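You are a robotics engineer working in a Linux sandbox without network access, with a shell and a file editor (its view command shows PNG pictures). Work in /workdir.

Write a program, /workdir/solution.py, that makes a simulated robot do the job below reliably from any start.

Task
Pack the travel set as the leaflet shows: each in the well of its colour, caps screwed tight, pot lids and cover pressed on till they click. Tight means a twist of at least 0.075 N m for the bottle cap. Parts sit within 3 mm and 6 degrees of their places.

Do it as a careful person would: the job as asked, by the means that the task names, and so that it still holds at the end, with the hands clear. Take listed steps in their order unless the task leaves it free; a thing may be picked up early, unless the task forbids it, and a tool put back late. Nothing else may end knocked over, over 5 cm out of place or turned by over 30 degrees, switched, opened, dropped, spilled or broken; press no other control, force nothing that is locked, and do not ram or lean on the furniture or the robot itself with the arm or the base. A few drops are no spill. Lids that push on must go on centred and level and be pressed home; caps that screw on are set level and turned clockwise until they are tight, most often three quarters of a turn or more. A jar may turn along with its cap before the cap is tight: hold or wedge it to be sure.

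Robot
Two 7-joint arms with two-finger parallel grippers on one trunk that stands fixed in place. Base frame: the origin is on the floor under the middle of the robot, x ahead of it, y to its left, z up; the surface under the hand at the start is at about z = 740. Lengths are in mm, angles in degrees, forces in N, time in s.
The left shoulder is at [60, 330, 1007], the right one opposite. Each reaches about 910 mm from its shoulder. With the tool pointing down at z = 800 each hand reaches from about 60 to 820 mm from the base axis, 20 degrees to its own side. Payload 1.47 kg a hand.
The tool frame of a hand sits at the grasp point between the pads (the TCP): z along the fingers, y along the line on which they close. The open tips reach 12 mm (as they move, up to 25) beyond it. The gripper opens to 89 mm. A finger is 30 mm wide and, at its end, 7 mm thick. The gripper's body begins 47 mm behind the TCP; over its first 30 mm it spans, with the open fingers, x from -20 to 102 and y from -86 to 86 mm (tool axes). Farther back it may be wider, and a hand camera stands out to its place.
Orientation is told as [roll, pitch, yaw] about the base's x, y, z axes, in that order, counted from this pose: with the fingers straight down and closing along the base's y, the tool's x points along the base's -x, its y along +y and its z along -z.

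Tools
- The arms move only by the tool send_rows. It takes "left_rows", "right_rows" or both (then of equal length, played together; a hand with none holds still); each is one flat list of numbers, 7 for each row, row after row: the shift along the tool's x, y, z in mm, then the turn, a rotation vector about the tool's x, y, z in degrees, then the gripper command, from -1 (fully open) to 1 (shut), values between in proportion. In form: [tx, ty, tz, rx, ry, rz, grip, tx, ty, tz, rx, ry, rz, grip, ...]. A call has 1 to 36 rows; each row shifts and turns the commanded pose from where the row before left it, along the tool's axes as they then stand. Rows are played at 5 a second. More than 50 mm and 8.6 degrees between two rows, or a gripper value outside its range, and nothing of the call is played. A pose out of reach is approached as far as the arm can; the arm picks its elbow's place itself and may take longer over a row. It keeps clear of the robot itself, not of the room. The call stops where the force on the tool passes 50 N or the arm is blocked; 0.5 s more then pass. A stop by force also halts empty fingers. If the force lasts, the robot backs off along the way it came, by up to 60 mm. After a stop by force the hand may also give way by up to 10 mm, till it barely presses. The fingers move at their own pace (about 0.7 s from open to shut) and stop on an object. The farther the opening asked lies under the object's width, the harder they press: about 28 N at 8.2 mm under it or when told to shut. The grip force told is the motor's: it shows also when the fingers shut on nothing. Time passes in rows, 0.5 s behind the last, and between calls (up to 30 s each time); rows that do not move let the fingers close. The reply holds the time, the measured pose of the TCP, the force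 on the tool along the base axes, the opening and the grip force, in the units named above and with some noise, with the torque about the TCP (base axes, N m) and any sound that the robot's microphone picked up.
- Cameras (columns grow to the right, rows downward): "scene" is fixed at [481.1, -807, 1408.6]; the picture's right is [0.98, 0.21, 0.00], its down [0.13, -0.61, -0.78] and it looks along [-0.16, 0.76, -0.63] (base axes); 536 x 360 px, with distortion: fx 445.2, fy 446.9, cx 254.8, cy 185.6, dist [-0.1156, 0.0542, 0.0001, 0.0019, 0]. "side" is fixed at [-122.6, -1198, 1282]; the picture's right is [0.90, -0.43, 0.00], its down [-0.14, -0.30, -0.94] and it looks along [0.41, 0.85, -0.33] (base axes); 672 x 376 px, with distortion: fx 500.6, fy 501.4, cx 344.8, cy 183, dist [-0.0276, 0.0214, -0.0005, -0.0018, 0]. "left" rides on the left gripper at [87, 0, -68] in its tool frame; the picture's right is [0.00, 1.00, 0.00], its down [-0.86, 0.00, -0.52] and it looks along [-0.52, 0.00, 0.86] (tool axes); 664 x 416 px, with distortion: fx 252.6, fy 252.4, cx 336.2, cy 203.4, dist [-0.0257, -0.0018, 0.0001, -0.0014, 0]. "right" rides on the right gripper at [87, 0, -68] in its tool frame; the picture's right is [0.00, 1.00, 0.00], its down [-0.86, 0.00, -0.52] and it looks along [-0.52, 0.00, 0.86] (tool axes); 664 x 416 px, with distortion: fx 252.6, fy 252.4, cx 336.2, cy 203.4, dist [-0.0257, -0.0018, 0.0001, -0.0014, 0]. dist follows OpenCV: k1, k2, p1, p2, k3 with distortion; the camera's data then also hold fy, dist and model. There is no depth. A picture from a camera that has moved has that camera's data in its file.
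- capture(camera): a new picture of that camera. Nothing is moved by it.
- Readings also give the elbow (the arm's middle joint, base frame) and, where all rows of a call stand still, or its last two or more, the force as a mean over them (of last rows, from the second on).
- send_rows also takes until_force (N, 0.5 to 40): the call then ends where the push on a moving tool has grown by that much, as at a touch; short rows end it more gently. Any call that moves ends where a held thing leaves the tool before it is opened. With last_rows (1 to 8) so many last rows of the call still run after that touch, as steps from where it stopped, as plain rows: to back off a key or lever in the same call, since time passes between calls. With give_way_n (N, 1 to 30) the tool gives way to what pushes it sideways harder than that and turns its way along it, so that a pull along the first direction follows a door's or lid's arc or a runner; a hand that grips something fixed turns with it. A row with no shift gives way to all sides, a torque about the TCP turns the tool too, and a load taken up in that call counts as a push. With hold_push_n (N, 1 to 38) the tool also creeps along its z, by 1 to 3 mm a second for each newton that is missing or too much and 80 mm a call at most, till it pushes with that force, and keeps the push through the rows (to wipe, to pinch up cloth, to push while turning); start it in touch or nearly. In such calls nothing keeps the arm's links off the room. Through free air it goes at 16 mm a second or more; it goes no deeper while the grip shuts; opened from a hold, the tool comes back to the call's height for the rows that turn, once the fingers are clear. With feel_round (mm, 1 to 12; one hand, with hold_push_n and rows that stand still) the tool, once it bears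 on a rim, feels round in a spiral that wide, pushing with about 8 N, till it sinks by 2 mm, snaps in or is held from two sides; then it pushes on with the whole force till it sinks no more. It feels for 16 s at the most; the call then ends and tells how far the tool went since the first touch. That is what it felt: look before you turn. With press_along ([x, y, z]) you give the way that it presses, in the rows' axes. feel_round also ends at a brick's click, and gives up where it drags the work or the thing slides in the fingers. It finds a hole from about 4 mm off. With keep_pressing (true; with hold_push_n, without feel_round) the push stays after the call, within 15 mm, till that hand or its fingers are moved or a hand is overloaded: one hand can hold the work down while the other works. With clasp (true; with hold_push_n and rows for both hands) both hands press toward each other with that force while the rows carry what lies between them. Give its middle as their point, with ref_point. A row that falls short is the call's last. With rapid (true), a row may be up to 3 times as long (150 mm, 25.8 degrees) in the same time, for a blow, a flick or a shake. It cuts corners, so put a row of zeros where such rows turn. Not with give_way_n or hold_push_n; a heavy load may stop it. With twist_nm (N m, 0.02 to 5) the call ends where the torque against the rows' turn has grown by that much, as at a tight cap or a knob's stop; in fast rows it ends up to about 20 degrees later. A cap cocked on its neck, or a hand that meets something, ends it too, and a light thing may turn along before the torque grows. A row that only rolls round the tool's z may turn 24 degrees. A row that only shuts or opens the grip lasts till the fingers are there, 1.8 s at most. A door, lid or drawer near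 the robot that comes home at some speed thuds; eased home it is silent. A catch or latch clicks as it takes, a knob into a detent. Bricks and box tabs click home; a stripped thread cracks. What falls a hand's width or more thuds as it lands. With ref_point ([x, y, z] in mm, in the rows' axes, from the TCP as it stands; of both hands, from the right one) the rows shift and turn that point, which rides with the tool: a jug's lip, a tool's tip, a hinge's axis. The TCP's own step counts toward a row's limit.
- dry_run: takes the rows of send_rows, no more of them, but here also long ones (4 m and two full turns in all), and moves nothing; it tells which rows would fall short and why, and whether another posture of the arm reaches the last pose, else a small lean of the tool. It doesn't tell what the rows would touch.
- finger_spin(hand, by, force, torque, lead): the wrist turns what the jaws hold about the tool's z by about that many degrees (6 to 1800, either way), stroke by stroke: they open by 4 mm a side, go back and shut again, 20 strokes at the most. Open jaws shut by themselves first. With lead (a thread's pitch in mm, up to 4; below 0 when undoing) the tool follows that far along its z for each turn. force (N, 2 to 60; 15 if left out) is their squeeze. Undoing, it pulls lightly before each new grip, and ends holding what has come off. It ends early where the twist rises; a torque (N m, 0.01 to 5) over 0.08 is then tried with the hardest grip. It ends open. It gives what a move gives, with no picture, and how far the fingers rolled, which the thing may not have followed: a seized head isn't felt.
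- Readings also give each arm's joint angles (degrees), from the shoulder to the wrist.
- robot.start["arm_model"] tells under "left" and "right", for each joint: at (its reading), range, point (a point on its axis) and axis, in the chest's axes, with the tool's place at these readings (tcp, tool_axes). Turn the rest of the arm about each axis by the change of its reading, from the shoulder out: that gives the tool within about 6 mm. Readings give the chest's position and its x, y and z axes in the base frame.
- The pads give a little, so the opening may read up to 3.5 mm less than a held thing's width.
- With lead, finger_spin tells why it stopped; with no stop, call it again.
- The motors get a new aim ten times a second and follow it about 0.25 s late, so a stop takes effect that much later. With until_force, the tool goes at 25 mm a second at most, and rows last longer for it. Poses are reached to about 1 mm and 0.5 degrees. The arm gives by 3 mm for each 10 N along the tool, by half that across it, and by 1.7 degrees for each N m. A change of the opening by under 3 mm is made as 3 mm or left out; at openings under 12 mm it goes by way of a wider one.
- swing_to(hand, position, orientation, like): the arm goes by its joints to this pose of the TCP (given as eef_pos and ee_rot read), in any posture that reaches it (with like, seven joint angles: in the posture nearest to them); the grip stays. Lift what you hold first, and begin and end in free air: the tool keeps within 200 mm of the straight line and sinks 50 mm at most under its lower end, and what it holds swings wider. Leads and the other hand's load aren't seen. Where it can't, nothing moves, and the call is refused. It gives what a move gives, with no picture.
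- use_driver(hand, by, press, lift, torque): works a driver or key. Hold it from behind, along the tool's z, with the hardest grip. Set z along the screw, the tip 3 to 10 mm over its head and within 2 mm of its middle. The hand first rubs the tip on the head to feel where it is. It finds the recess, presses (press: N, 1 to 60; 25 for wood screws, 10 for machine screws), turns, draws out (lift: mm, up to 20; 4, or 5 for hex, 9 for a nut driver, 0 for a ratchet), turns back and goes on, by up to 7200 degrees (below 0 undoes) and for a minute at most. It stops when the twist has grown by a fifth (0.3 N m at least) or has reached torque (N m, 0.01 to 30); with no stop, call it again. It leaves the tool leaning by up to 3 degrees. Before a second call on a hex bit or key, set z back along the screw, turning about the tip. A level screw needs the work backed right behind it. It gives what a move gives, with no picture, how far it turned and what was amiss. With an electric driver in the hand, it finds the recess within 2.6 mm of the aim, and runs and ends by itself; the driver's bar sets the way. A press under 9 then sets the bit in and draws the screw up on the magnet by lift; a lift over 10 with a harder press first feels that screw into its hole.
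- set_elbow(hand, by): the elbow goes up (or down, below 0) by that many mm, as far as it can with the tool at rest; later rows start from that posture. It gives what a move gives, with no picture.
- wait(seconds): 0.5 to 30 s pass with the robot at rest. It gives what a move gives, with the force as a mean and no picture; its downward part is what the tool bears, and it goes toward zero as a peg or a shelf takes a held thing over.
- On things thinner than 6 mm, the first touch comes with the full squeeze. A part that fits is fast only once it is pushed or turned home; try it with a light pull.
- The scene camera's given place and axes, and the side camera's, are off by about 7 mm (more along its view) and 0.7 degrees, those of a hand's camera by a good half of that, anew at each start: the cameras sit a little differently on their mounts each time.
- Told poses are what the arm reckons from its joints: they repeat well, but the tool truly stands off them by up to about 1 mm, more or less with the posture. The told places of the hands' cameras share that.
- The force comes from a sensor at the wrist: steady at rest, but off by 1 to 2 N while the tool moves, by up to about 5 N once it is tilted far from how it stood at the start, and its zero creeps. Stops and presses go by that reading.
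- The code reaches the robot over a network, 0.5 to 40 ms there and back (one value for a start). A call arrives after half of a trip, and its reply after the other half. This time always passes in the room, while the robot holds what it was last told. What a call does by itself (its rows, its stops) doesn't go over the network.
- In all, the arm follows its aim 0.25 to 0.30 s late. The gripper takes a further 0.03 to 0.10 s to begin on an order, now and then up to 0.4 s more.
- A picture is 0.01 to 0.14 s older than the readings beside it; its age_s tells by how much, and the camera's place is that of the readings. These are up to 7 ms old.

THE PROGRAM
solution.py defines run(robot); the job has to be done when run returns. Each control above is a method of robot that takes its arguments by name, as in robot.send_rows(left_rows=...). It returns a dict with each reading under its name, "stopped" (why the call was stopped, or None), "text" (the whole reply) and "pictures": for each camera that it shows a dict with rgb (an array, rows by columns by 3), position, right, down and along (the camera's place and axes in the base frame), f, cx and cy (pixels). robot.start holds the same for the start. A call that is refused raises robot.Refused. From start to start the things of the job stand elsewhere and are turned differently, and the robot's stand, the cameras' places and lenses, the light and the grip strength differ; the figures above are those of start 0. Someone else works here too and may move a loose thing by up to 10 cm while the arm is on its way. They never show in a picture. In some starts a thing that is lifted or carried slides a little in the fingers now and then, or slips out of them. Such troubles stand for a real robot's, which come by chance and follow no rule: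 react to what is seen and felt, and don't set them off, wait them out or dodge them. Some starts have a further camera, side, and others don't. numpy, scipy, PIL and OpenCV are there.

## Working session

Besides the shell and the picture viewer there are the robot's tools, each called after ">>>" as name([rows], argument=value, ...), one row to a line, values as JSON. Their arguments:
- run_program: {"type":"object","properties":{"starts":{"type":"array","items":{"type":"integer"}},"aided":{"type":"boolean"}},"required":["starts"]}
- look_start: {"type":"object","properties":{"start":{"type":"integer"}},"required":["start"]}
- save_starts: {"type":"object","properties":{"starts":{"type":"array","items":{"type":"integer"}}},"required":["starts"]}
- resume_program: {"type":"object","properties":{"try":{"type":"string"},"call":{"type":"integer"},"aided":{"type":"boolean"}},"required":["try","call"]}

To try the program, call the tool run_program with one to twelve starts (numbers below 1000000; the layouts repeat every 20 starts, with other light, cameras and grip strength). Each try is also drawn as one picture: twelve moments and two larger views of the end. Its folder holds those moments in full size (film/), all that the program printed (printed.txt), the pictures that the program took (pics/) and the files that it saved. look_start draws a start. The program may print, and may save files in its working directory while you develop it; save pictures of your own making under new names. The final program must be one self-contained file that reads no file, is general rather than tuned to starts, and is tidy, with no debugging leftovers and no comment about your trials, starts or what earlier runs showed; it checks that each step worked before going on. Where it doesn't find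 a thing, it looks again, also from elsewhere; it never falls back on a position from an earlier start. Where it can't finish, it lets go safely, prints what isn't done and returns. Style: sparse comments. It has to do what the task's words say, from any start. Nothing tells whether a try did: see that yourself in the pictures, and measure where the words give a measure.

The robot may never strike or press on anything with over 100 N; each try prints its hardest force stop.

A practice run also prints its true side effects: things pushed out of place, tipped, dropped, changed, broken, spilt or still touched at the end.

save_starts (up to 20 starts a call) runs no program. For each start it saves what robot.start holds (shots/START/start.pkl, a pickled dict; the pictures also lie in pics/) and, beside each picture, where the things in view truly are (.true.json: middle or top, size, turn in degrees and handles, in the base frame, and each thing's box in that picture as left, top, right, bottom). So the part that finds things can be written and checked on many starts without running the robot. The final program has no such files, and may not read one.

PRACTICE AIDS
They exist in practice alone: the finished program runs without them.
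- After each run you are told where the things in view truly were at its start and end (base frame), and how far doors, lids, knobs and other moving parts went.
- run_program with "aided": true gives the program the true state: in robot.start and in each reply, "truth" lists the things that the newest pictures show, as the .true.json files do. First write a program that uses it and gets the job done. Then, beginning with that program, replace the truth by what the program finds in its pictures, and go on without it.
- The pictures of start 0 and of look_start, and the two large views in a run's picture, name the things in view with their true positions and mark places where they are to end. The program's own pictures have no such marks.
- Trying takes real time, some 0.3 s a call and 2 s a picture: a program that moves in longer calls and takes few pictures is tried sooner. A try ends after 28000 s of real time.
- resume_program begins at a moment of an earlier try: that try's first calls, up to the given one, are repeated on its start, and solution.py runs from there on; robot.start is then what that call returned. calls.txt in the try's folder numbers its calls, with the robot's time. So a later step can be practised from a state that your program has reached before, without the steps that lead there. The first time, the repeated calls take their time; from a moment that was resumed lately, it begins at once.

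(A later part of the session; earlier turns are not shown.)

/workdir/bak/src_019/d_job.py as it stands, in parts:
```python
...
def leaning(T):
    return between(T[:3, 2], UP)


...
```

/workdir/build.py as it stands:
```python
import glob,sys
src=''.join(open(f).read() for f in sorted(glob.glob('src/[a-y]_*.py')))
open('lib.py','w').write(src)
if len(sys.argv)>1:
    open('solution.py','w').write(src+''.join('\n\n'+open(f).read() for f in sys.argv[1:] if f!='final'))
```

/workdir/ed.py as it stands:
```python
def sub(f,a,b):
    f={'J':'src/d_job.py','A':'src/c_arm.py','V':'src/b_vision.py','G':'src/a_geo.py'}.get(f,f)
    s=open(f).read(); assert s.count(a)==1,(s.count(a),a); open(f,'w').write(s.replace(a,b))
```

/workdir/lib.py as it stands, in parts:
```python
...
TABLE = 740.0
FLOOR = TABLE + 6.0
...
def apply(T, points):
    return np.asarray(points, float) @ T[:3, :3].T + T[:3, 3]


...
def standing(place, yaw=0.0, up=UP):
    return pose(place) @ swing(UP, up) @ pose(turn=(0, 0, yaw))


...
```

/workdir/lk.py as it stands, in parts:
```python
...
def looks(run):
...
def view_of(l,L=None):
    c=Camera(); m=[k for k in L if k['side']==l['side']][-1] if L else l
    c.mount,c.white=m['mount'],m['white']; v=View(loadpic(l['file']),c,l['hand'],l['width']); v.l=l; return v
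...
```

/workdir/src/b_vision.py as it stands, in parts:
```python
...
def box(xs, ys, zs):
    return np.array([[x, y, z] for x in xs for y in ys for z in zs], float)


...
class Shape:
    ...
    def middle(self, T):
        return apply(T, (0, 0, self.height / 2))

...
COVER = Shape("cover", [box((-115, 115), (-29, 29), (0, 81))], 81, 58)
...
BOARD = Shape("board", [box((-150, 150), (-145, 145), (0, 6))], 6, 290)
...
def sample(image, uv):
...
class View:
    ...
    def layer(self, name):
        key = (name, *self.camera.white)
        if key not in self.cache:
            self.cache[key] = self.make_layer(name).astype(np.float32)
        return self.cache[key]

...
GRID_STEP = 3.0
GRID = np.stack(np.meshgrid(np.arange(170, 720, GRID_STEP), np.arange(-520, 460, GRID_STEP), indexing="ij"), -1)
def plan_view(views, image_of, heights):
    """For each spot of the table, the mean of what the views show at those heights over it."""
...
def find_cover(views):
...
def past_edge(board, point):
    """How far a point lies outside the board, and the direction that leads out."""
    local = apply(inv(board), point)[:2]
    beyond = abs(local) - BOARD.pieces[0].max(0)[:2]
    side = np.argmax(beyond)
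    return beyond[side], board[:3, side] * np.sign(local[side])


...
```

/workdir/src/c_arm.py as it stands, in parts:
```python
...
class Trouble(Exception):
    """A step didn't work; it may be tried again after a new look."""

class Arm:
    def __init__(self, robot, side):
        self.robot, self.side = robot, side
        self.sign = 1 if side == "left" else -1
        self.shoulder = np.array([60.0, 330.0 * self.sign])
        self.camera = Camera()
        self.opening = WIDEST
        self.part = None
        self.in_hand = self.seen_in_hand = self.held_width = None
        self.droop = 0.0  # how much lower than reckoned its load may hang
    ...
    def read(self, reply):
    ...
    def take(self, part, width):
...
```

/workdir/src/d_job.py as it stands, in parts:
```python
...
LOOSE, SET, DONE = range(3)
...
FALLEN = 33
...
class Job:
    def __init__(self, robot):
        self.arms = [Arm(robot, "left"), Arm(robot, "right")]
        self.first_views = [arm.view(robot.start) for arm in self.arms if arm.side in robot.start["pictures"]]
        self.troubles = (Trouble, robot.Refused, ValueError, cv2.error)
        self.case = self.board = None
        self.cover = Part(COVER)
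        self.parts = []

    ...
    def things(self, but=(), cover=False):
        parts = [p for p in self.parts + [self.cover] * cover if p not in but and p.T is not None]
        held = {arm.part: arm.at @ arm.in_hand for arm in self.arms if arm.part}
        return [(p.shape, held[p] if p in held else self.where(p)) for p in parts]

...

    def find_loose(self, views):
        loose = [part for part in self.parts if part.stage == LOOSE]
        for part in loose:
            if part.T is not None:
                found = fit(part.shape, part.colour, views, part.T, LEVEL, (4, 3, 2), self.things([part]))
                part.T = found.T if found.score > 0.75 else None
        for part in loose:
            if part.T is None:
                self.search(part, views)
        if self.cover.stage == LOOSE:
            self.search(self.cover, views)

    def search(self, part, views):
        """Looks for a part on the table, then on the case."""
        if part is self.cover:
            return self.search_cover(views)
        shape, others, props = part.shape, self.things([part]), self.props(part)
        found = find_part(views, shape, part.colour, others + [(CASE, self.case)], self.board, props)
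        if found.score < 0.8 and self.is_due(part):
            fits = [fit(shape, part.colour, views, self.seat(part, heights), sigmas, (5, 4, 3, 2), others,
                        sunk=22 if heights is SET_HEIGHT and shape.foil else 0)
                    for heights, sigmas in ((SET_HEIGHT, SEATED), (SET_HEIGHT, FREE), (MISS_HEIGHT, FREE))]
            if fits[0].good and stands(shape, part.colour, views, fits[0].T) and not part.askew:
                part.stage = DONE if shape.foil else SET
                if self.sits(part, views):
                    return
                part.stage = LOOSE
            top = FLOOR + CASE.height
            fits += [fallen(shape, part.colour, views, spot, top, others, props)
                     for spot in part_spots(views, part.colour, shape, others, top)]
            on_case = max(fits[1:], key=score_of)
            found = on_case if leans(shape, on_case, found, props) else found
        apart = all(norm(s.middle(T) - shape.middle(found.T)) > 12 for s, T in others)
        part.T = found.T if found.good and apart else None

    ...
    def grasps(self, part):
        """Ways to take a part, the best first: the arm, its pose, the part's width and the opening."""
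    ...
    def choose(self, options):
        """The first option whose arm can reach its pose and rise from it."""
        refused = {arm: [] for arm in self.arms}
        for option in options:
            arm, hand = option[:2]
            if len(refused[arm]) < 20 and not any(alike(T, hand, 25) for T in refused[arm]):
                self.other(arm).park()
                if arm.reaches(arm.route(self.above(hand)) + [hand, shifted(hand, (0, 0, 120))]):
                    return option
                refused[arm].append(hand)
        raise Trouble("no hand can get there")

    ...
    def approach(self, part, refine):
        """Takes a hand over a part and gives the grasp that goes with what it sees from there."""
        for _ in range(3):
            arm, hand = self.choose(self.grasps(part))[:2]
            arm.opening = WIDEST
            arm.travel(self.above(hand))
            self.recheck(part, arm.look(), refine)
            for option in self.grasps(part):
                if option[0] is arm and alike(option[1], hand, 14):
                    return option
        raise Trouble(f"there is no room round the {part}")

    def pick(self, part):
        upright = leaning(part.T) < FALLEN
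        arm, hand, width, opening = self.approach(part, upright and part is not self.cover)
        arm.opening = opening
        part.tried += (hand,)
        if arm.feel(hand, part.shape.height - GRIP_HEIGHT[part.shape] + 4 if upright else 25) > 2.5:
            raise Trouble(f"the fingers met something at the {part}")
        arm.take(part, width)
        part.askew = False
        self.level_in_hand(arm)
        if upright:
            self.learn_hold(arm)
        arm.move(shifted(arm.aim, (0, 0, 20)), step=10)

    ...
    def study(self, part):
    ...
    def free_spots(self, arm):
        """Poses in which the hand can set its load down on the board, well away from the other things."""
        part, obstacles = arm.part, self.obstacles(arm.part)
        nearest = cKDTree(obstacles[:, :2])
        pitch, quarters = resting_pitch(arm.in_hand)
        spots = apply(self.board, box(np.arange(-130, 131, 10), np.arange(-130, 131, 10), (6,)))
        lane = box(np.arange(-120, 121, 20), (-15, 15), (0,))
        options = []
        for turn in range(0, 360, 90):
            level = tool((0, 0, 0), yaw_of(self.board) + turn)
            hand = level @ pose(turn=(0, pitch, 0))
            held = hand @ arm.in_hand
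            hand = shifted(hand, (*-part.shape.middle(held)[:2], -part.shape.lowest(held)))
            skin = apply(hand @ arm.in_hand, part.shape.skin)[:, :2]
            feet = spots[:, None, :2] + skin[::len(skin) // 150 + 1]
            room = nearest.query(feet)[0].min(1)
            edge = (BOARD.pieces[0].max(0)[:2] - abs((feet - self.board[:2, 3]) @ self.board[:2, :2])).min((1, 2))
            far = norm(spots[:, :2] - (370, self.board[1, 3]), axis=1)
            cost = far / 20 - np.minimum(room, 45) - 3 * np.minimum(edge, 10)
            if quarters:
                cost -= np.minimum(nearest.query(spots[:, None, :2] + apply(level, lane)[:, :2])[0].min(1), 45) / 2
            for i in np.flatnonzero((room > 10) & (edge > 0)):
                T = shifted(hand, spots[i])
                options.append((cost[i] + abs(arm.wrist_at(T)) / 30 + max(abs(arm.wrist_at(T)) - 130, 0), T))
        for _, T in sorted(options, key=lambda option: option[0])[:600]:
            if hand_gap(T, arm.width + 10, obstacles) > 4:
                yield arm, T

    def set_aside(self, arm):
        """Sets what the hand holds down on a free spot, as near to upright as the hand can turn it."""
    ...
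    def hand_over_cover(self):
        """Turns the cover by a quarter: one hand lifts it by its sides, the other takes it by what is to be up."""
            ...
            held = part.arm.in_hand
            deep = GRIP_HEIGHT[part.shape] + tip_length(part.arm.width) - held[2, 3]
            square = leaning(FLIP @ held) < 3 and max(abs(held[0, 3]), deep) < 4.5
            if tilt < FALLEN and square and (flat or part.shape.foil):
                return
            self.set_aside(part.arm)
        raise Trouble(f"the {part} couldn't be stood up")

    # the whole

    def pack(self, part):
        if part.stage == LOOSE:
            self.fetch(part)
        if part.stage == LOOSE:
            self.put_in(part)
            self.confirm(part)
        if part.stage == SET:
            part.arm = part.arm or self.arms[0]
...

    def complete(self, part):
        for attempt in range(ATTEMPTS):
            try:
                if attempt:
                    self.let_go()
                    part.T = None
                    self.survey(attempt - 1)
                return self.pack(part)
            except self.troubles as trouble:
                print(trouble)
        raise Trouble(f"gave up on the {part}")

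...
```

```bash
cd /workdir && sed -n 1,175p src/b_vision.py; tail -5 runs/056_start125/calls.txt | cut -c1-200; grep -n -i "left the tool\|slipp\|thud\|heard" runs/056_start125/calls.txt | cut -c1-220 | head; ls runs/056_start125/pics | grep png | tr '\n' ' '
```

```text
# ---- shapes, each with its origin in the middle of its underside

def ring(radius, z, n=48):
    a = np.arange(n) * 2 * np.pi / n
    return np.c_[radius * np.cos(a), radius * np.sin(a), np.full(n, float(z))]


def drum(radius, low, high, edge=0.8):
    return np.vstack([ring(radius - edge, low), ring(radius, low + edge),
                      ring(radius, high - edge), ring(radius - edge, high)])


def box(xs, ys, zs):
    return np.array([[x, y, z] for x in xs for y in ys for z in zs], float)


def rounded_box(half_x, half_y, height, r):
    layers = []
    for a in np.radians([0, 30, 60, 90]):
        for z in (r - r * np.sin(a), height - r + r * np.sin(a)):
            points = ring(r * np.cos(a) + 0.01, z, 20)
            points[:, :2] += np.sign(points[:, :2].round(6)) * [half_x - r, half_y - r]
            layers.append(points)
    return np.vstack(layers)


@dataclass(eq=False)
class Shape:
    name: str
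    pieces: list
    height: float
    width: float
    foil: float = 0.0

    @cached_property
    def skin(self):
        skins = list(self.pieces)
        for piece in self.pieces:
            grid = box(*[np.linspace(a, b, int((b - a) / 4) + 2) for a, b in zip(piece.min(0), piece.max(0))])
            planes = ConvexHull(piece).equations
            depth = (grid @ planes[:, :3].T + planes[:, 3]).max(1)
            skins.append(grid[(depth < 0.1) & (depth > -2)])
        return np.vstack(skins)

    def middle(self, T):
        return apply(T, (0, 0, self.height / 2))

    def lowest(self, T):
        return apply(T, np.vstack(self.pieces))[:, 2].min()


BOTTLE = Shape("bottle", [rounded_box(15, 19, 56, 4), drum(8.75, 55, 68, 0.3)], 68, 38, 7.75)
POT = Shape("pot", [drum(18, 0, 27, 1.2), drum(15.5, 26, 35, 0.5)], 35, 36, 14.25)
CAP = Shape("cap", [drum(12.5, 0, 17)], 17, 25)
LID = Shape("lid", [drum(18, 0, 12)], 12, 36)
COVER = Shape("cover", [box((-115, 115), (-29, 29), (0, 81))], 81, 58)
CASE = Shape("case", [box((-115, 115), (-29, 29), (0, 24))], 24, 58)
BOARD = Shape("board", [box((-150, 150), (-145, 145), (0, 6))], 6, 290)
ROUND = (POT, CAP, LID)
WELL_PITCH = 42.8
WELL_FLOOR = 6.0
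HUES = {"pink": 10, "yellow": 78, "green": 165, "blue": -115, "purple": -60}


def stacked(base, top, height):
    pieces = base.pieces + [piece + (0, 0, height) for piece in top.pieces]
    return Shape(base.name, pieces, height + top.height, base.width)


def case_edges():
    """Points on the edges of the case's white top, with their normals away from the white."""
    def rectangle(a, b):
        along, across = np.arange(2.5 - a, a - 2.4, 3), np.arange(2.5 - b, b - 2.4, 3)
        rows = [[t, s * b, 0, s] for s in (-1, 1) for t in along] + [[s * a, t, s, 0] for s in (-1, 1) for t in across]
        return np.array(rows, float)

    edges = [rectangle(111.9, 25.9)]
    for i in range(-2, 3):
        circle = ring(1, 0, 36)[:, :2]
        well = np.c_[circle * 18.55, circle] if i % 2 else rectangle(15.6, 19.65)
        edges.append(well * [1, 1, -1, -1] + [i * WELL_PITCH, 0, 0, 0])
    edges = np.vstack(edges)
    return np.c_[edges[:, :2], np.full(len(edges), 24.0)], np.c_[edges[:, 2:], np.zeros(len(edges))]


CASE_POINTS, CASE_NORMALS = case_edges()


def hand_pieces(opening):
    """Convex pieces that enclose the fingers and their links, in the tool frame."""
    half, tip = opening / 2, tip_length(opening)
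    pieces = []
    for s in (-1, 1):
        pieces.append(np.vstack([box((-15, 15), (s * half, s * (half + 7)), (tip,)),
                                 box((-15, 15), (s * half, s * (half + 13)), (tip - 9, tip - 45))]))
        pieces.append(np.vstack([box((-18, 18), (s * half, s * (half + 22)), (tip - 38,)),
                                 box((-18, 18), (s * 8, s * (half + 45)), (tip - 72,))]))
    return pieces


# ---- pictures

class Camera:
    def __init__(self):
        self.mount = np.eye(4)
        self.white = np.ones(3, np.float32)


def sample(image, uv):
    uv = np.asarray(uv, np.float32)
    if not uv.size:
        return np.zeros(uv.shape[:-1] + image.shape[2:], image.dtype)
    grid = uv.reshape(len(uv), -1, 2)
    values = cv2.remap(image, grid, None, cv2.INTER_LINEAR, borderMode=cv2.BORDER_CONSTANT)
    return values.reshape(uv.shape[:-1] + image.shape[2:])


def chroma(rgb):
    r, g, b = np.moveaxis(rgb, -1, 0)
    return (r - g) / 2 ** 0.5, (r + g - 2 * b) / 6 ** 0.5


class View:
    def __init__(self, picture, camera, hand, opening):
        self.camera, self.raw = camera, np.asarray(picture["rgb"])
        self.told = pose(picture["position"])
        axes = np.stack([picture["right"], picture["down"], picture["along"]], 1)
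        self.told[:3, :3] = Rotation.from_matrix(axes).as_matrix()
        self.focal = np.array([picture["f"], picture.get("fy", picture["f"])])
        self.centre = np.array([picture["cx"], picture["cy"]])
        self.dist = picture.get("dist", np.zeros(5))
        self.hand, self.cache = hand, {}
        self.free = np.zeros(self.raw.shape[:2], np.uint8)
        self.free[3:-32, 3:-3] = 1
        for piece in hand_pieces(opening):
            self.paint(self.free, apply(hand, piece), 0, 5)

    @property
    def eye(self):
        return (self.told @ self.camera.mount)[:3, 3]

    def project(self, points, mount=None):
        T = self.told @ (self.camera.mount if mount is None else mount)
        q = (points - T[:3, 3]) @ T[:3, :3]
        depth = np.maximum(q[..., 2], 1)
        x, y = q[..., 0] / depth, q[..., 1] / depth
        k1, k2, p1, p2, k3 = self.dist
        r = np.minimum(x * x + y * y, 4)
        gain = 1 + r * (k1 + r * (k2 + r * k3))
        return np.stack([x * gain + 2 * p1 * x * y + p2 * (r + 2 * x * x),
                         y * gain + p1 * (r + 2 * y * y) + 2 * p2 * x * y], -1) * self.focal + self.centre

    def pixels_per_mm(self, point):
        return self.focal[0] / max((point - self.eye) @ self.told[:3, 2], 30)

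    def paint(self, image, points, value, margin):
        hull = cv2.convexHull(np.clip(self.project(points), -5000, 5000).round().astype(np.int32))
        cv2.fillConvexPoly(image, hull, value)
        cv2.polylines(image, [hull], True, value, margin)

    def clear_of(self, things, point=None):
        """Where the picture is hidden neither by the hand nor by those things that stand before a point."""
        free = self.free.copy()
        for shape, T in things:
            if point is None or norm(T[:2, 3] - self.eye[:2]) < norm(point[:2] - self.eye[:2]) or T[2, 3] > point[2]:
                for piece in shape.pieces:
                    self.paint(free, apply(T, piece), 0, 6)
        return free

    def layer(self, name):
        key = (name, *self.camera.white)
        if key not in self.cache:
            self.cache[key] = self.make_layer(name).astype(np.float32)
602 829.2 s send_rows
603 830.2 s send_rows
604 830.9 s send_rows
605 831.9 s send_rows
606 837.5 s send_rows
000_left.png 000_right.png 000_scene.png 000_side.png 006_left.png 009_left.png 013_left.png 016_right.png 019_right.png 023_right.png 028_left.png 031_left.png 035_left.png 038_left.png 043_right.png 047_right.png 050_right.png 054_right.png 058_right.png 067_right.png 070_right.png 073_right.png 083_right.png 086_right.png 095_right.png 098_right.png 101_right.png 111_right.png 114_right.png 122_right.png 126_right.png 128_right.png 144_right.png 150_left.png 153_left.png 156_left.png 159_right.png 163_right.png 166_right.png 171_right.png 178_right.png 182_right.png 184_right.png 193_right.png 196_right.png 204_right.png 207_right.png 209_right.png 218_right.png 220_right.png 272_right.png 277_left.png 284_left.png 288_left.png 298_left.png 301_left.png 305_left.png 308_right.png 311_right.png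 314_right.png 318_right.png 321_right.png 325_right.png 328_right.png 331_right.png 341_left.png 344_left.png 347_left.png 350_left.png 353_right.png 356_right.png 359_right.png 362_right.png 367_right.png 370_right.png 373_right.png 376_right.png 379_right.png 389_left.png 392_left.png 395_left.png 398_right.png 401_right.png 404_right.png 409_right.png 412_right.png 415_right.png 418_right.png 421_right.png 431_left.png 434_left.png 437_left.png 440_left.png 443_right.png 446_right.png 449_right.png 452_right.png 457_right.png 460_right.png 463_right.png 466_right.png 469_right.png 479_left.png 482_left.png 485_left.png 488_right.png 491_right.png 494_right.png 498_right.png 501_right.png 504_right.png 508_right.png 511_right.png 520_left.png 523_left.png 526_left.png 529_left.png 532_right.png 536_right.png 539_right.png 542_right.png 546_right.png 549_right.png 552_right.png 555_right.png 558_right.png 568_left.png 571_left.png 574_left.png 577_right.png 580_right.png 583_right.png 587_right.png 590_right.png 594_right.png 597_right.png 600_right.png 609_left.png 612_left.png 615_left.png 618_left.png 621_right.png 624_right.png 628_right.png 631_right.png 635_right.png 638_right.png 641_right.png 644_right.png 647_right.png 
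```

```bash
cd /workdir && python - <<'E'
import cv2,numpy as np
d='runs/056_start125/pics/'
ims=[cv2.imread(d+n+'.png') for n in ('288_left','298_left','318_right','321_right','325_right','328_right')]
m=np.vstack([np.hstack(ims[i:i+2]) for i in (0,2,4)])
cv2.imwrite('pics/a.png',m)
E
sed -n 270,305p runs/056_start125/calls.txt | cut -c1-160; cat runs/056_start125/pics/318_right.json | head -c 900
```

```text
270 389.6 s send_rows
271 389.6 s capture
272 389.6 s dry_run
273 392.8 s send_rows
274 392.8 s capture
275 392.8 s dry_run
276 396.2 s send_rows
277 396.2 s capture
278 401.0 s send_rows
279 401.0 s dry_run
280 403.0 s send_rows
281 403.0 s capture
282 403.0 s dry_run
283 406.4 s send_rows
284 406.4 s capture
285 406.4 s dry_run
286 409.5 s send_rows
287 409.5 s capture
288 409.6 s dry_run
289 413.5 s send_rows
290 413.6 s capture
291 413.6 s dry_run
292 416.3 s send_rows
293 416.4 s capture
294 419.6 s send_rows
295 420.6 s send_rows
296 421.3 s send_rows
297 422.3 s send_rows
298 430.1 s send_rows
299 433.6 s send_rows
300 433.6 s dry_run
301 434.8 s send_rows
302 434.8 s capture
303 434.8 s dry_run
304 438.0 s send_rows
305 438.0 s capture
{"position": [495.1, -292.9, 923.6], "right": [-1.0, 0.0018, -0.0032], "down": [-0.0015, 0.598, 0.8015], "along": [0.0034, 0.8015, -0.598], "f": 252.6, "cx": 336.2, "cy": 203.4, "fy": 252.4, "dist": [-0.0257, -0.0018, 0.0001, -0.0014, 0], "model": "radial", "age_s": 0.047}
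```

View /workdir/pics/a.png

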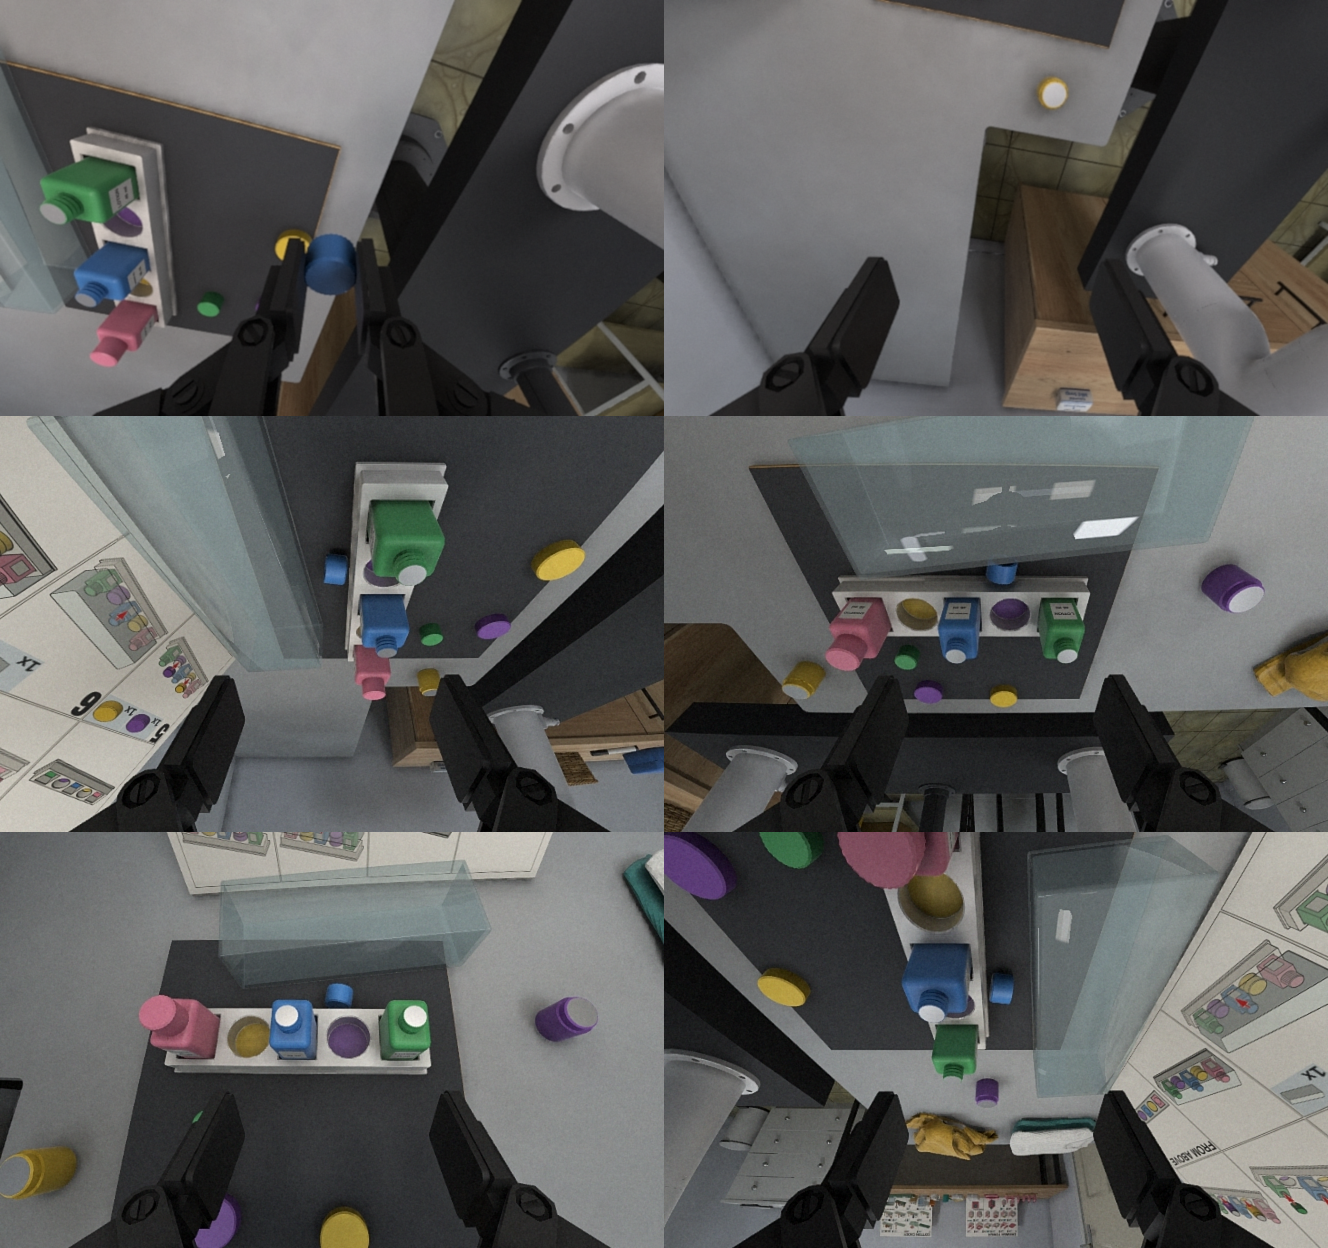

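```bash
cd /workdir && grep -n "^def \|^class " src/b_vision.py | tr '\n' ';' && echo && awk '/^def (find_cover|closed_end_up|plan|ground_grid|ortho|cover_[a-z_]*)\(/{p=1} /^def /{ if($0 !~ /^def (find_cover|closed_end_up|plan|ground_grid|ortho|cover_[a-z_]*)\(/) p=0} p' src/b_vision.py
```

```text
5:def ring(radius, z, n=48):;10:def drum(radius, low, high, edge=0.8):;15:def box(xs, ys, zs):;19:def rounded_box(half_x, half_y, height, r):;30:class Shape:;67:def stacked(base, top, height):;72:def case_edges():;91:def hand_pieces(opening):;105:class Camera:;111:def sample(image, uv):;120:def chroma(rgb):;125:class View:;229:class Edges:;241:def gather(view, T, world, normals, layer, reach, free, least, width=1, keep=None):;254:def top_edges(view, T, reach, free):;263:def part_edges(view, shape, colour, T, reach, free, sunk=0):;287:def cover_edges(view, T, reach, free):;299:def board_edges(view, T, reach, free):;305:class Fit:;315:def score_of(found):;319:def fit(shape, colour, views, T, sigmas, reaches=(6, 3, 2), others=(), axes=None, riders=(), sunk=0):;368:def case_in(view, guess):;373:def calibrate(camera, views, case):;389:def balance(camera, views, case):;403:def well_colours(views, case):;417:def plan_view(views, image_of, heights):;429:def stamp(paint, yaw, half):;437:def matches(image, paint, count, half=135, yaws=range(-180, 0, 4)):;447:def find_case(views):;465:def find_board(views):;475:def lying(shape, place, heading):;481:def turned_over(shape, T):;485:def find_cover(views):;524:def end_step(views, T, z):;544:def closed_end_up(views, T):;549:def coloured(views, colour, points):;555:def part_spots(views, colour, shape, taken, ground=TABLE + 3):;582:def past_edge(board, point):;590:def resting(shape, T, board):;604:def sliding(shape):;609:def settle(shape, colour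, views, T, board, others=()):;621:def leans(shape, free, level, props):;628:def disc(radius, z):;632:def unevenness(shape, views, T):;645:def stands(shape, colour, views, T):;651:def right_way_round(shape, colour, views, T):;661:def fallen(shape, colour, views, spot, ground, others, props):;690:def find_part(views, shape, colour, taken, board, props):;
def cover_edges(view, T, reach, free):
    world, normals, _ = view.outline(apply(T, COVER.pieces[0]), 4)
    inside = (view.project(world) - view.centre) / view.focal

    def on_plain_ground(uv, normals):
        return sum(sample(view.layer("vivid"), uv + normals * k) > 0.25 for k in (-4, 0, 4)) == 0

    near = norm(inside, axis=1) < 1.6
    return [gather(view, T, world[near], normals[near], "glass" if reach < 7 else "tint", reach, free,
                   1.5 if reach < 7 else 0.2, 5, on_plain_ground)]


def find_cover(views):
    def paint(u, v):
        inside = (abs(u) < 115) & (abs(v) < 35)
        around = (abs(u) < 135) & (abs(v) < 65) & ~inside
        return inside / inside.sum() - 0.7 * around / around.sum()

    def glassy(view):
        return np.clip(view.layer("tint") / view.layer("light") * 20, -0.5, 1.5) * (view.layer("vivid") < 0.25)

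    maps = [cv2.resize((glassy(v) - 0.6) * v.free * (v.layer("vivid") < 0.25), None, fx=0.25, fy=0.25,
                       interpolation=cv2.INTER_AREA).astype(np.float32) for v in views]

    def overlap(T):
        total = 0.0
        for view, image in zip(views, maps):
            mask = np.zeros(image.shape, np.uint8)
            corners = np.clip(view.project(apply(T, COVER.pieces[0])), -4000, 4000) * 4 - 6
            cv2.fillConvexPoly(mask, cv2.convexHull(corners.astype(np.int32)), 1, shift=4)
            total += float(np.sum(image * mask)) / view.pixels_per_mm(T[:3, 3]) ** 2
        return total

    def climb(T):
        for size in (16, 8, 4):
            for _ in range(8):
                moves = [np.eye(4)] + [pose(d[:3] * size, (0, 0, d[3] * size / 3))
                                       for d in np.vstack([np.eye(4), -np.eye(4)]) if not d[2]]
                about = pose(COVER.middle(T))
                best = max((about @ move @ inv(about) @ T for move in moves), key=overlap)
                if np.allclose(best, T):
                    break
                T = best
        return T

    place, yaw = next(matches(plan_view(views, glassy, (FLOOR + 8, FLOOR + 50))[0], paint, 1))
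    guesses = [standing((*place, FLOOR), yaw), lying(COVER, (*place, FLOOR), yaw + 90)]
    fits = [fit(COVER, None, views, climb(T), [15, 15, 0.5, 0.1, 0.1, 8], (12, 8, 5, 3)) for T in guesses]
    return max(fits, key=score_of)


def closed_end_up(views, T):
    """The cover's pose, turned over if its top is the open end."""
    return T if end_step(views, T, COVER.height) >= end_step(views, T, 0) else turned_over(COVER, T)
```

```bash
cd /workdir && cat > v60.py <<'E'
import cv2,numpy as np,json,glob
B={120:(384,-116),122:(378,35),125:(428,-115),129:(428,-15),121:(378,-65),123:(430,-38)}
out=[]
for s,(bx,by) in B.items():
    fs=sorted(glob.glob(f'runs/056_start{s}/pics/*.png')); fs=[f for f in fs if '000_' not in f][:6]
    X,Y=np.meshgrid(np.arange(330,-250,-2.),np.arange(520,-520,-2.),indexing='ij')
    P=np.stack([X+bx,Y+by,0*X+740],-1); st=[]
    for f in fs:
        c=json.load(open(f[:-3]+'json')); im=cv2.imread(f)
        q=(P-c['position'])@np.array([c['right'],c['down'],c['along']]).T
        x,y=q[...,0]/np.maximum(q[...,2],1),q[...,1]/np.maximum(q[...,2],1); r=np.minimum(x*x+y*y,4); g=1+r*(c['dist'][0]+r*c['dist'][1])
        u,v=(x*g*c['f']+c['cx']).astype('f4'),(y*g*c['fy']+c['cy']).astype('f4')
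        w=cv2.remap(im,u,v,1).astype('f4'); w[(u<0)|(u>663)|(v<0)|(v>415)|((v>250)&(abs(abs(u-336)-160)<90))]=np.nan; st.append(w)
    m=np.nan_to_num(np.nanmedian(st,0)).astype('u1')
    for yy in (-335,-150,150,335): cv2.line(m,(int((520-yy)/2),int((330-145)/2)),(int((520-yy)/2),int((330+145)/2)),(0,0,255),1)
    cv2.putText(m,str(s),(5,20),0,.6,(0,255,255),2); out.append(m)
cv2.imwrite('pics/a.png',np.vstack([np.hstack(out[i:i+2]) for i in (0,2,4)]))
E
python v60.py 2>/dev/null
```

```text
(no output)
```

View /workdir/pics/a.png

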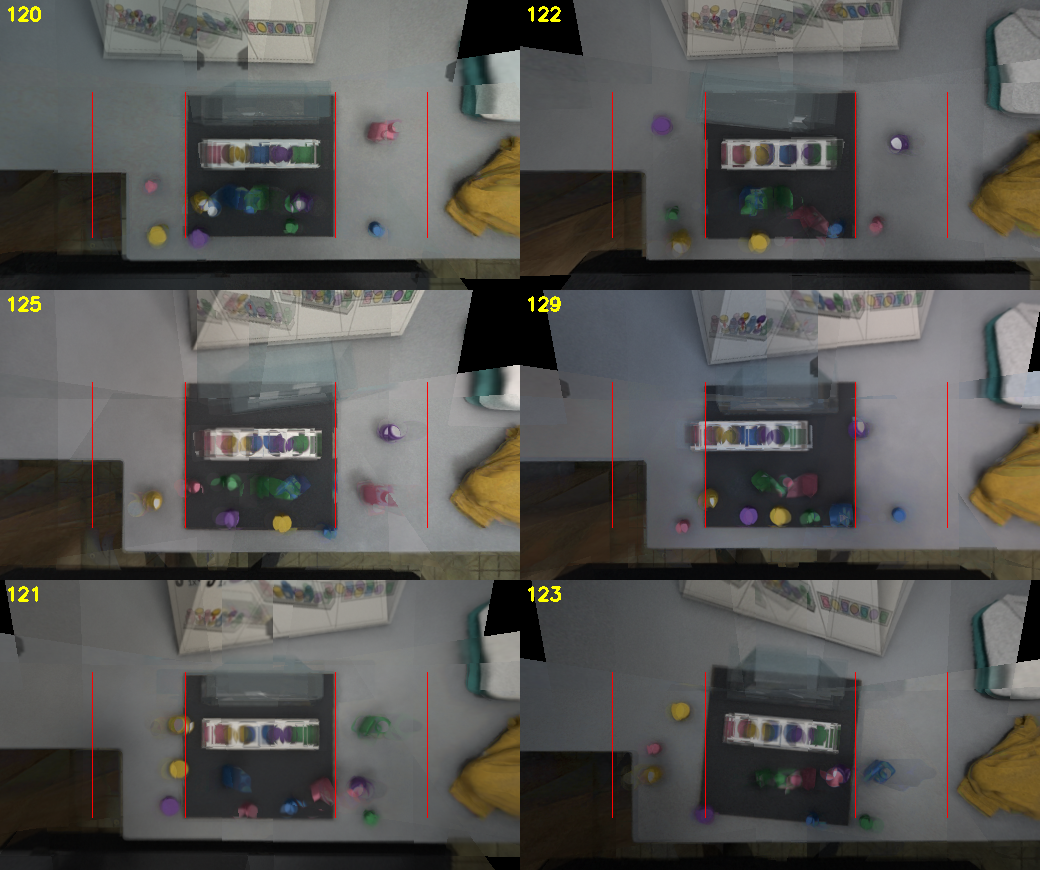

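```bash
cd /workdir && sed -n 175,203p src/b_vision.py && sed -n 412,436p src/b_vision.py && sed -n 465,483p src/b_vision.py && sed -n 524,543p src/b_vision.py && sed -n 582,603p src/b_vision.py; ls runs/052_start100; ls *.py | tr '\n' ' '
```

```text
            self.cache[key] = self.make_layer(name).astype(np.float32)
        return self.cache[key]

    def make_layer(self, name):
        rgb = self.raw / self.camera.white
        if name == "white":
            return rgb.min(2)
        if name == "light":
            return rgb.mean(2) + 8
        if name == "dark":
            return -np.minimum(self.layer("light"), 100)
        if name == "tint":
            return np.clip(rgb[..., 1] - rgb[..., 0] - 0.02 * self.layer("light"), -2, 12)
        if name == "glass":
            return 4 * self.layer("tint") + np.minimum(self.layer("light"), 75)
        a, b = chroma(rgb)
        if name == "vivid":
            return np.hypot(a, b) / self.layer("light")
        c, s = np.cos(np.radians(HUES[name])), np.sin(np.radians(HUES[name]))
        return np.maximum(a * c + b * s - abs(b * c - a * s), 0)

    def share(self, colour):
        return np.clip((self.layer(colour) / self.layer("light") - 0.12) / 0.1, 0, 1)

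    def outline(self, points, spacing=2.5):
        """Points along the outline of a convex piece, and the outward normals in the picture."""
        uv = self.project(points)
        order = cv2.convexHull(uv.astype(np.float32), returnPoints=False)[:, 0]
        order = np.r_[order, order[0]]

GRID_STEP = 3.0
GRID = np.stack(np.meshgrid(np.arange(170, 720, GRID_STEP), np.arange(-520, 460, GRID_STEP), indexing="ij"), -1)


def plan_view(views, image_of, heights):
    """For each spot of the table, the mean of what the views show at those heights over it."""
    total, seen = np.zeros(GRID.shape[:2], np.float32), np.zeros(GRID.shape[:2], np.float32)
    for view in views:
        image = (image_of(view) * view.free).astype(np.float32)
        for z in heights:
            uv = view.project(np.dstack([GRID, np.full(GRID.shape[:2], z)]))
            total += sample(image, uv)
            seen += sample(view.free.astype(np.float32), uv)
    return total / np.maximum(seen, 0.5), seen / len(heights)


def stamp(paint, yaw, half):
    """A template in the grid's scale; paint gives its value from the coordinates along and across."""
    a = np.arange(-half, half + 1, GRID_STEP)
    x, y = np.meshgrid(a, a, indexing="ij")
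    c, s = np.cos(np.radians(yaw)), np.sin(np.radians(yaw))
    return paint(x * c + y * s, y * c - x * s).astype(np.float32)


def find_board(views):
    def paint(u, v):
        out = np.maximum(abs(u) - 150, abs(v) - 145)
        return np.where(abs(out) < 12, np.sign(out), 0)

    image, _ = plan_view(views, lambda v: np.clip(v.layer("light"), 60, 95) - 78, (FLOOR,))
    place, yaw = next(matches(image, paint, 1, 240, range(-135, -45, 3)))
    return fit(BOARD, None, views, standing((*place, TABLE), yaw), [10, 10, 0.05, 0.01, 0.01, 5], (10, 6, 3))


def lying(shape, place, heading):
    """A shape on its side, its top pointing toward the heading."""
    return (pose(place, (0, 0, heading + 90)) @ pose((0, 0, shape.width / 2), (90, 0, 0))
            @ pose((0, 0, -shape.height / 2)))


def turned_over(shape, T):
    return T @ pose((0, 0, shape.pieces[0][:, 2].max()), (180, 0, 0))

def end_step(views, T, z):
    """How the tint changes across the long edges of one end of the cover: it drops where that end is open."""
    steps = []
    for view in views:
        within = np.zeros(view.free.shape, np.uint8)
        view.paint(within, apply(T, COVER.pieces[0]), 1, 1)
        within = cv2.erode(within, np.ones((5, 5), np.uint8)) & view.free & (view.layer("vivid") < 0.25)
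        view.paint(within, apply(T, box((-115, 115), (-29, 29), (COVER.height - z,))), 0, 3)
        tint = cv2.blur(view.layer("tint"), (3, 3))
        for y in (-29, 29):
            edge, middle = (view.project(apply(T, box(np.arange(-100, 101, 2), (k,), (z,)))) for k in (y, 0))
            across = unit(edge[-1] - edge[0])[::-1] * [1, -1]
            room = (middle - edge) @ across
            for k in (3, 5, 7):
                inside, outside = (edge + np.sign(room)[:, None] * across * s for s in (k, -k))
                shown = (abs(room) > 8) & (sample(within, inside) > 0) & (sample(within, outside) > 0)
                steps += list(sample(tint, inside[shown]) - sample(tint, outside[shown]))
    return np.median(steps) if len(steps) > 20 else -2.0 * (leaning(T) > 45)


def past_edge(board, point):
    """How far a point lies outside the board, and the direction that leads out."""
    local = apply(inv(board), point)[:2]
    beyond = abs(local) - BOARD.pieces[0].max(0)[:2]
    side = np.argmax(beyond)
    return beyond[side], board[:3, side] * np.sign(local[side])


def resting(shape, T, board):
    """The ways in which an upright part can rest about there: on the board, on the table, or on the step between."""
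    middle, radius, half = shape.middle(T), shape.width / 2 - 1, shape.height / 2
    beyond, out = past_edge(board, middle)
    tilts = np.radians(np.arange(8, 32))
    overhangs = (FLOOR - TABLE) / np.tan(tilts) - radius * np.cos(tilts) + half * np.sin(tilts)
    tilt = np.interp(-beyond, -np.minimum.accumulate(overhangs), tilts)
    ways = {"board": (beyond < 4, FLOOR, UP),
            "step": (0 < beyond < radius + 6, TABLE + radius * np.sin(tilt), UP * np.cos(tilt) + out * np.sin(tilt)),
            "table": (beyond > radius - 4, TABLE, UP)}
    return {way: standing((*(middle - up * half)[:2], z), yaw_of(T), up)
            for way, (possible, z, up) in ways.items() if possible}


calls.txt
calls_full.txt
film
film.png
log.txt
looks.pkl
pics
printed.txt
solution.py
base.py build.py chk.py dev.py dev_survey.py e40.py e41.py e42.py e43.py e44.py ed.py fallback_v1.py geo.py lib.py lib_old.py lk.py load.py mont.py off.py prep.py res.py solution.py st.py t1.py t10.py t11.py t12.py t13.py t14.py t15.py t16.py t17.py t18.py t19.py t2.py t3.py t4.py t5.py t6.py t7.py t8.py t9.py truth.py tw.py v1.py v10.py v11.py v12.py v13.py v2.py v20.py v21.py v22.py v23.py v3.py v30.py v31.py v32.py v33.py v34.py v35.py v36.py v37.py v38.py v39.py v4.py v40.py v41.py v42.py v43.py v44.py v45.py v46.py v47.py v5.py v6.py v60.py v7.py v8.py v9.py 
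```

```bash
cd /workdir && python - <<'E'
def rep(f,a,b):
    s=open(f).read(); assert s.count(a)==1,(f,a,s.count(a)); open(f,'w').write(s.replace(a,b))
V,A,J='src/b_vision.py','src/c_arm.py','src/d_job.py'
rep(V,'''def lying(shape, place, heading):''','''def bare_table(views, board):
    """For each spot of the table, how far round it the table is seen to be bare."""
    light, seen = plan_view(views, lambda v: np.log(v.layer("light")), (TABLE,))
    vivid = plan_view(views, lambda v: v.layer("vivid"), (TABLE,))[0]
    beyond = (abs((GRID - board[:2, 3]) @ board[:2, :2]) - BOARD.pieces[0].max(0)[:2]).max(2)
    beside = (beyond > 10) & (beyond < 50)
    odd = np.maximum(abs(light - np.median(light[beside])) / 0.3, (vivid - np.median(vivid[beside])) / 0.1)
    bare = (cv2.medianBlur(odd.astype(np.float32), 5) < 1) & (seen > 1.5) & (beyond > 0)
    return GRID_STEP * cv2.distanceTransform(np.pad(bare, 1).astype(np.uint8), cv2.DIST_L2, 5)[1:-1, 1:-1]


def lying(shape, place, heading):''')
rep(V,'def find_cover(views):','def find_cover(views, board):')
rep(V,'''    guesses = [standing((*place, FLOOR), yaw), lying(COVER, (*place, FLOOR), yaw + 90)]
''','''    place = (*place, FLOOR if past_edge(board, (*place, FLOOR))[0] < 35 else TABLE)
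    guesses = [standing(place, yaw), lying(COVER, place, yaw + 90)]
''')
rep(A,'''class Arm:
''','''class NoRoom(Trouble):
    """The fingers can't get round a part."""


class Arm:
''')
rep(J,'find_cover(views)\n','find_cover(views, self.board)\n')
rep(J,'''        self.case = self.board = None
''','''        self.case = self.board = self.bare = None
''')
rep(J,'''    def find_loose(self, views):
''','''    def find_loose(self, views):
        self.bare = bare_table(views, self.board)
''')
rep(J,'raise Trouble("no hand can get there")','raise NoRoom("no hand can get there")')
rep(J,'raise Trouble(f"there is no room round the {part}")','raise NoRoom(f"there is no room round the {part}")')
rep(J,'''            raise Trouble(f"the fingers met something at the {part}")
        arm.take(part, width)''','''            raise NoRoom(f"the fingers met something at the {part}")
        arm.take(part, width)''')
rep(J,'''        """Poses in which the hand can set its load down on the board, well away from the other things."""
''','''        """Poses in which the hand can set its load down on the board, well away from the other things.

        The cover may also go on the bare table.
        """
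''')
rep(J,'''        lane = box(''','''        if part is self.cover:
            beside = GRID[::4, ::4][self.bare[::4, ::4] > 35]
            spots = np.vstack([spots, np.c_[beside, np.full(len(beside), TABLE)]])
        lane = box(''')
rep(J,'''            far = norm(spots[:, :2] - (370''','''            edge = np.maximum(edge, sample(self.bare, (feet - GRID[0, 0])[..., ::-1] / GRID_STEP).min(1) - 10)
            far = norm(spots[:, :2] - (370''')
rep(J,'''    # the whole
''','''    def make_room(self, part):
        """Sets aside the loose thing that is most in the way of a hand at the part; tall things count as nearer."""
        def distance(thing):
            skin = apply(thing.T, thing.shape.skin)
            return np.min(norm((skin - part.shape.middle(part.T))[:, :2], axis=1) - (skin[:, 2] - FLOOR) / 2)

        loose = [p for p in self.parts + [self.cover] if p.stage == LOOSE and p.T is not None]
        near = [p for p in loose if part in loose and p is not part and distance(p) < 40]
        for thing in sorted(near, key=distance):
            self.study(thing)
            if thing.T is None:
                continue
            if thing is self.cover and leaning(thing.T) >= FALLEN:
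                return self.hand_over_cover()
            if any(self.grasps(thing)):
                self.pick(thing)
                return self.set_aside(thing.arm)

    # the whole
''')
rep(J,'''    def complete(self, part):
''','''    def complete(self, part):
        hemmed_in = False
''')
rep(J,'''                return self.pack(part)
            except self.troubles as trouble:
                print(trouble)
''','''                if hemmed_in:
                    self.make_room(part)
                return self.pack(part)
            except self.troubles as trouble:
                print(trouble)
                hemmed_in = isinstance(trouble, NoRoom)
''')
E
python build.py; cat load.py | head -40; cat lk.py | head -30
```

```text
import json,cv2,glob,numpy as np
def loadpic(f):
    d=json.load(open(f[:-4]+'.json')); d={k:(np.array(v,float) if isinstance(v,list) else v) for k,v in d.items()}
    d['rgb']=cv2.imread(f)[:,:,::-1].copy(); return d
from off import *
import pickle
def looks(run):
    L=[]
    with open(f'runs/{run}/looks.pkl','rb') as f:
        try:
            while True: L.append(pickle.load(f))
        except EOFError: pass
    fs=sorted([f for f in glob.glob(f'runs/{run}/pics/*_left.png')+glob.glob(f'runs/{run}/pics/*_right.png') if not os.path.basename(f).startswith('000')],key=lambda f:int(os.path.basename(f).split('_')[0]))
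    fs=fs[len(fs)-len(L):]
    for l,f in zip(L,fs): l['file']=f
    return L
def view_of(l,L=None):
    c=Camera(); m=[k for k in L if k['side']==l['side']][-1] if L else l
    c.mount,c.white=m['mount'],m['white']; v=View(loadpic(l['file']),c,l['hand'],l['width']); v.l=l; return v
SH={s.name:s for s in (BOTTLE,POT,CAP,LID,COVER)}
```

```bash
cd /workdir && cat > v61.py <<'E'
from lk import *
out=[]
for s in (100,101,102,103,104,105,106,107,108,109):
    L=looks(f'052_start{s}'); board=L[-1]['board']
    for n in (6,):
        V=[view_of(l,L) for l in L[:n]]
        import time; t=time.time(); b=bare_table(V,board); t=time.time()-t
        im=np.dstack([plan_view(V,lambda v:v.raw[...,c].astype('f4'),(TABLE,))[0] for c in (2,1,0)]).astype('u1')
        cs=cv2.findContours((b>10).astype('u1'),cv2.RETR_LIST,1)[0]; cv2.drawContours(im,cs,-1,(0,255,0),1)
        im=im[::-1,::-1].copy(); cv2.putText(im,f'{s} {t:.2f}',(5,14),0,.5,(0,255,255),1); out.append(im)
out+=[0*out[0]]*2
cv2.imwrite('pics/a.png',np.vstack([np.hstack(out[i:i+3]) for i in range(0,12,3)]))
E
python v61.py
```

```text
(no output)
```

View /workdir/pics/a.png

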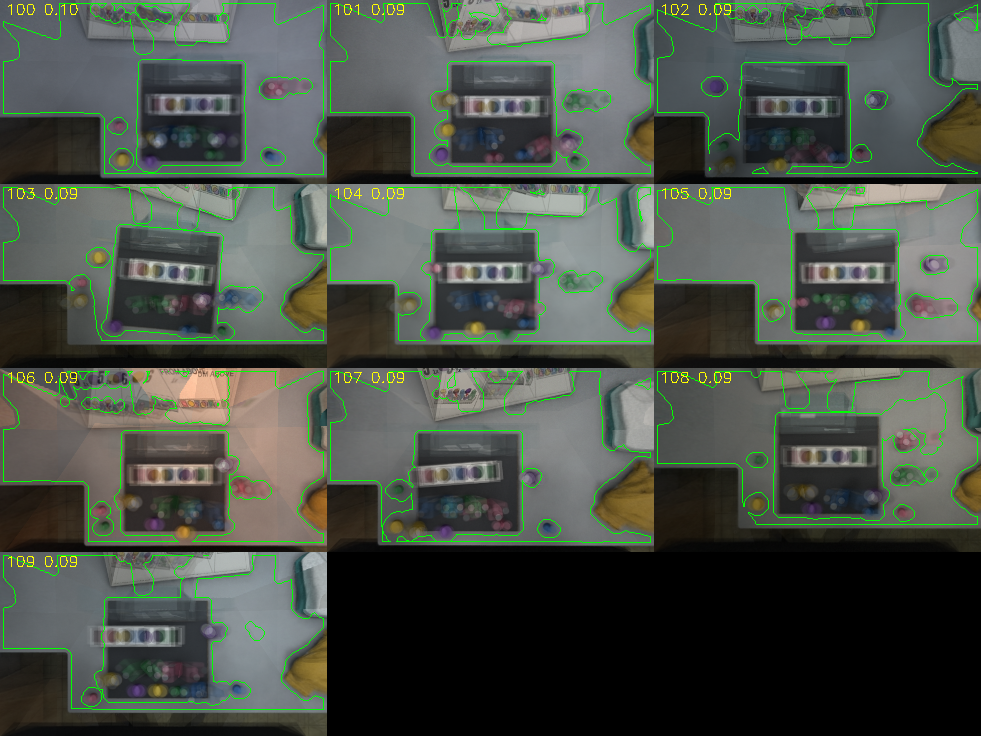

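```bash
cd /workdir && python build.py dev.py && echo built
```

```text
built
```

>>> run_program(starts=[125])

```text
start 125: the program ran to its end; ended at 880 s after 584 calls; force stops 0; side effects: none; picture: runs/057_start125/film.png
truly, at the start (base frame, mm): travel case middle [453.0, -115.0, 758.0], turned -90.0 degrees; travel bottle middle [358.0, -329.0, 774.0], turned 98.0 degrees; cream pot middle [342.0, 97.0, 757.0], turned -135.0 degrees; travel bottle middle [377.0, -179.0, 780.0], turned -139.0 degrees; cream pot middle [477.0, -367.0, 757.0], turned 154.0 degrees; travel bottle middle [373.0, -115.0, 780.0], turned -90.0 degrees; bottle cap middle [369.0, 19.0, 754.0], turned -35.0 degrees; pot lid middle [301.0, -155.0, 752.0], turned 151.0 degrees; bottle cap middle [284.0, -245.0, 754.0], turned -117.0 degrees; pot lid middle [310.0, -55.0, 752.0], turned -90.0 degrees; bottle cap middle [381.0, -43.0, 754.0], turned -61.0 degrees; case cover middle [565.0, -161.0, 775.0], turned -83.0 degrees; black work board middle [428.0, -115.0, 743.0], turned -90.0 degrees; travel leaflet middle [749.0, -176.0, 873.0], turned -86.0 degrees
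truly, at the end (base frame, mm): travel case middle [453.0, -116.0, 758.0], turned -92.0 degrees; travel bottle middle [456.0, -30.0, 786.0], turned 86.0 degrees; cream pot middle [454.0, -73.0, 769.0], turned 179.0 degrees; travel bottle middle [453.0, -116.0, 786.0], turned -94.0 degrees; cream pot middle [451.0, -159.0, 769.0], turned -118.0 degrees; travel bottle middle [451.0, -202.0, 786.0], turned -94.0 degrees; bottle cap middle [456.0, -30.0, 817.0], turned 9.0 degrees; pot lid middle [454.0, -73.0, 786.0], turned -150.0 degrees; bottle cap middle [453.0, -116.0, 817.0], turned -136.0 degrees; pot lid middle [451.0, -159.0, 786.0], turned -47.0 degrees; bottle cap middle [451.0, -202.0, 817.0], turned -119.0 degrees; case cover middle [453.0, -116.0, 792.0], turned 88.0 degrees; yellow t-shirt middle [382.0, -602.0, 763.0], its own corners (two of the hem, then the upper outer ends) [[293.0, -622.0, 742.0], [363.0, -681.0, 755.0], [438.0, -690.0, 751.0], [347.0, -501.0, 741.0]], the middle of its top edge [489.0, -635.0, 754.0], 24% lying open; folded white t-shirt middle [618.0, -614.0, 770.0], turned -89.0 degrees; folded teal t-shirt middle [625.0, -608.0, 750.0], turned -91.0 degrees
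The set is packed.
```

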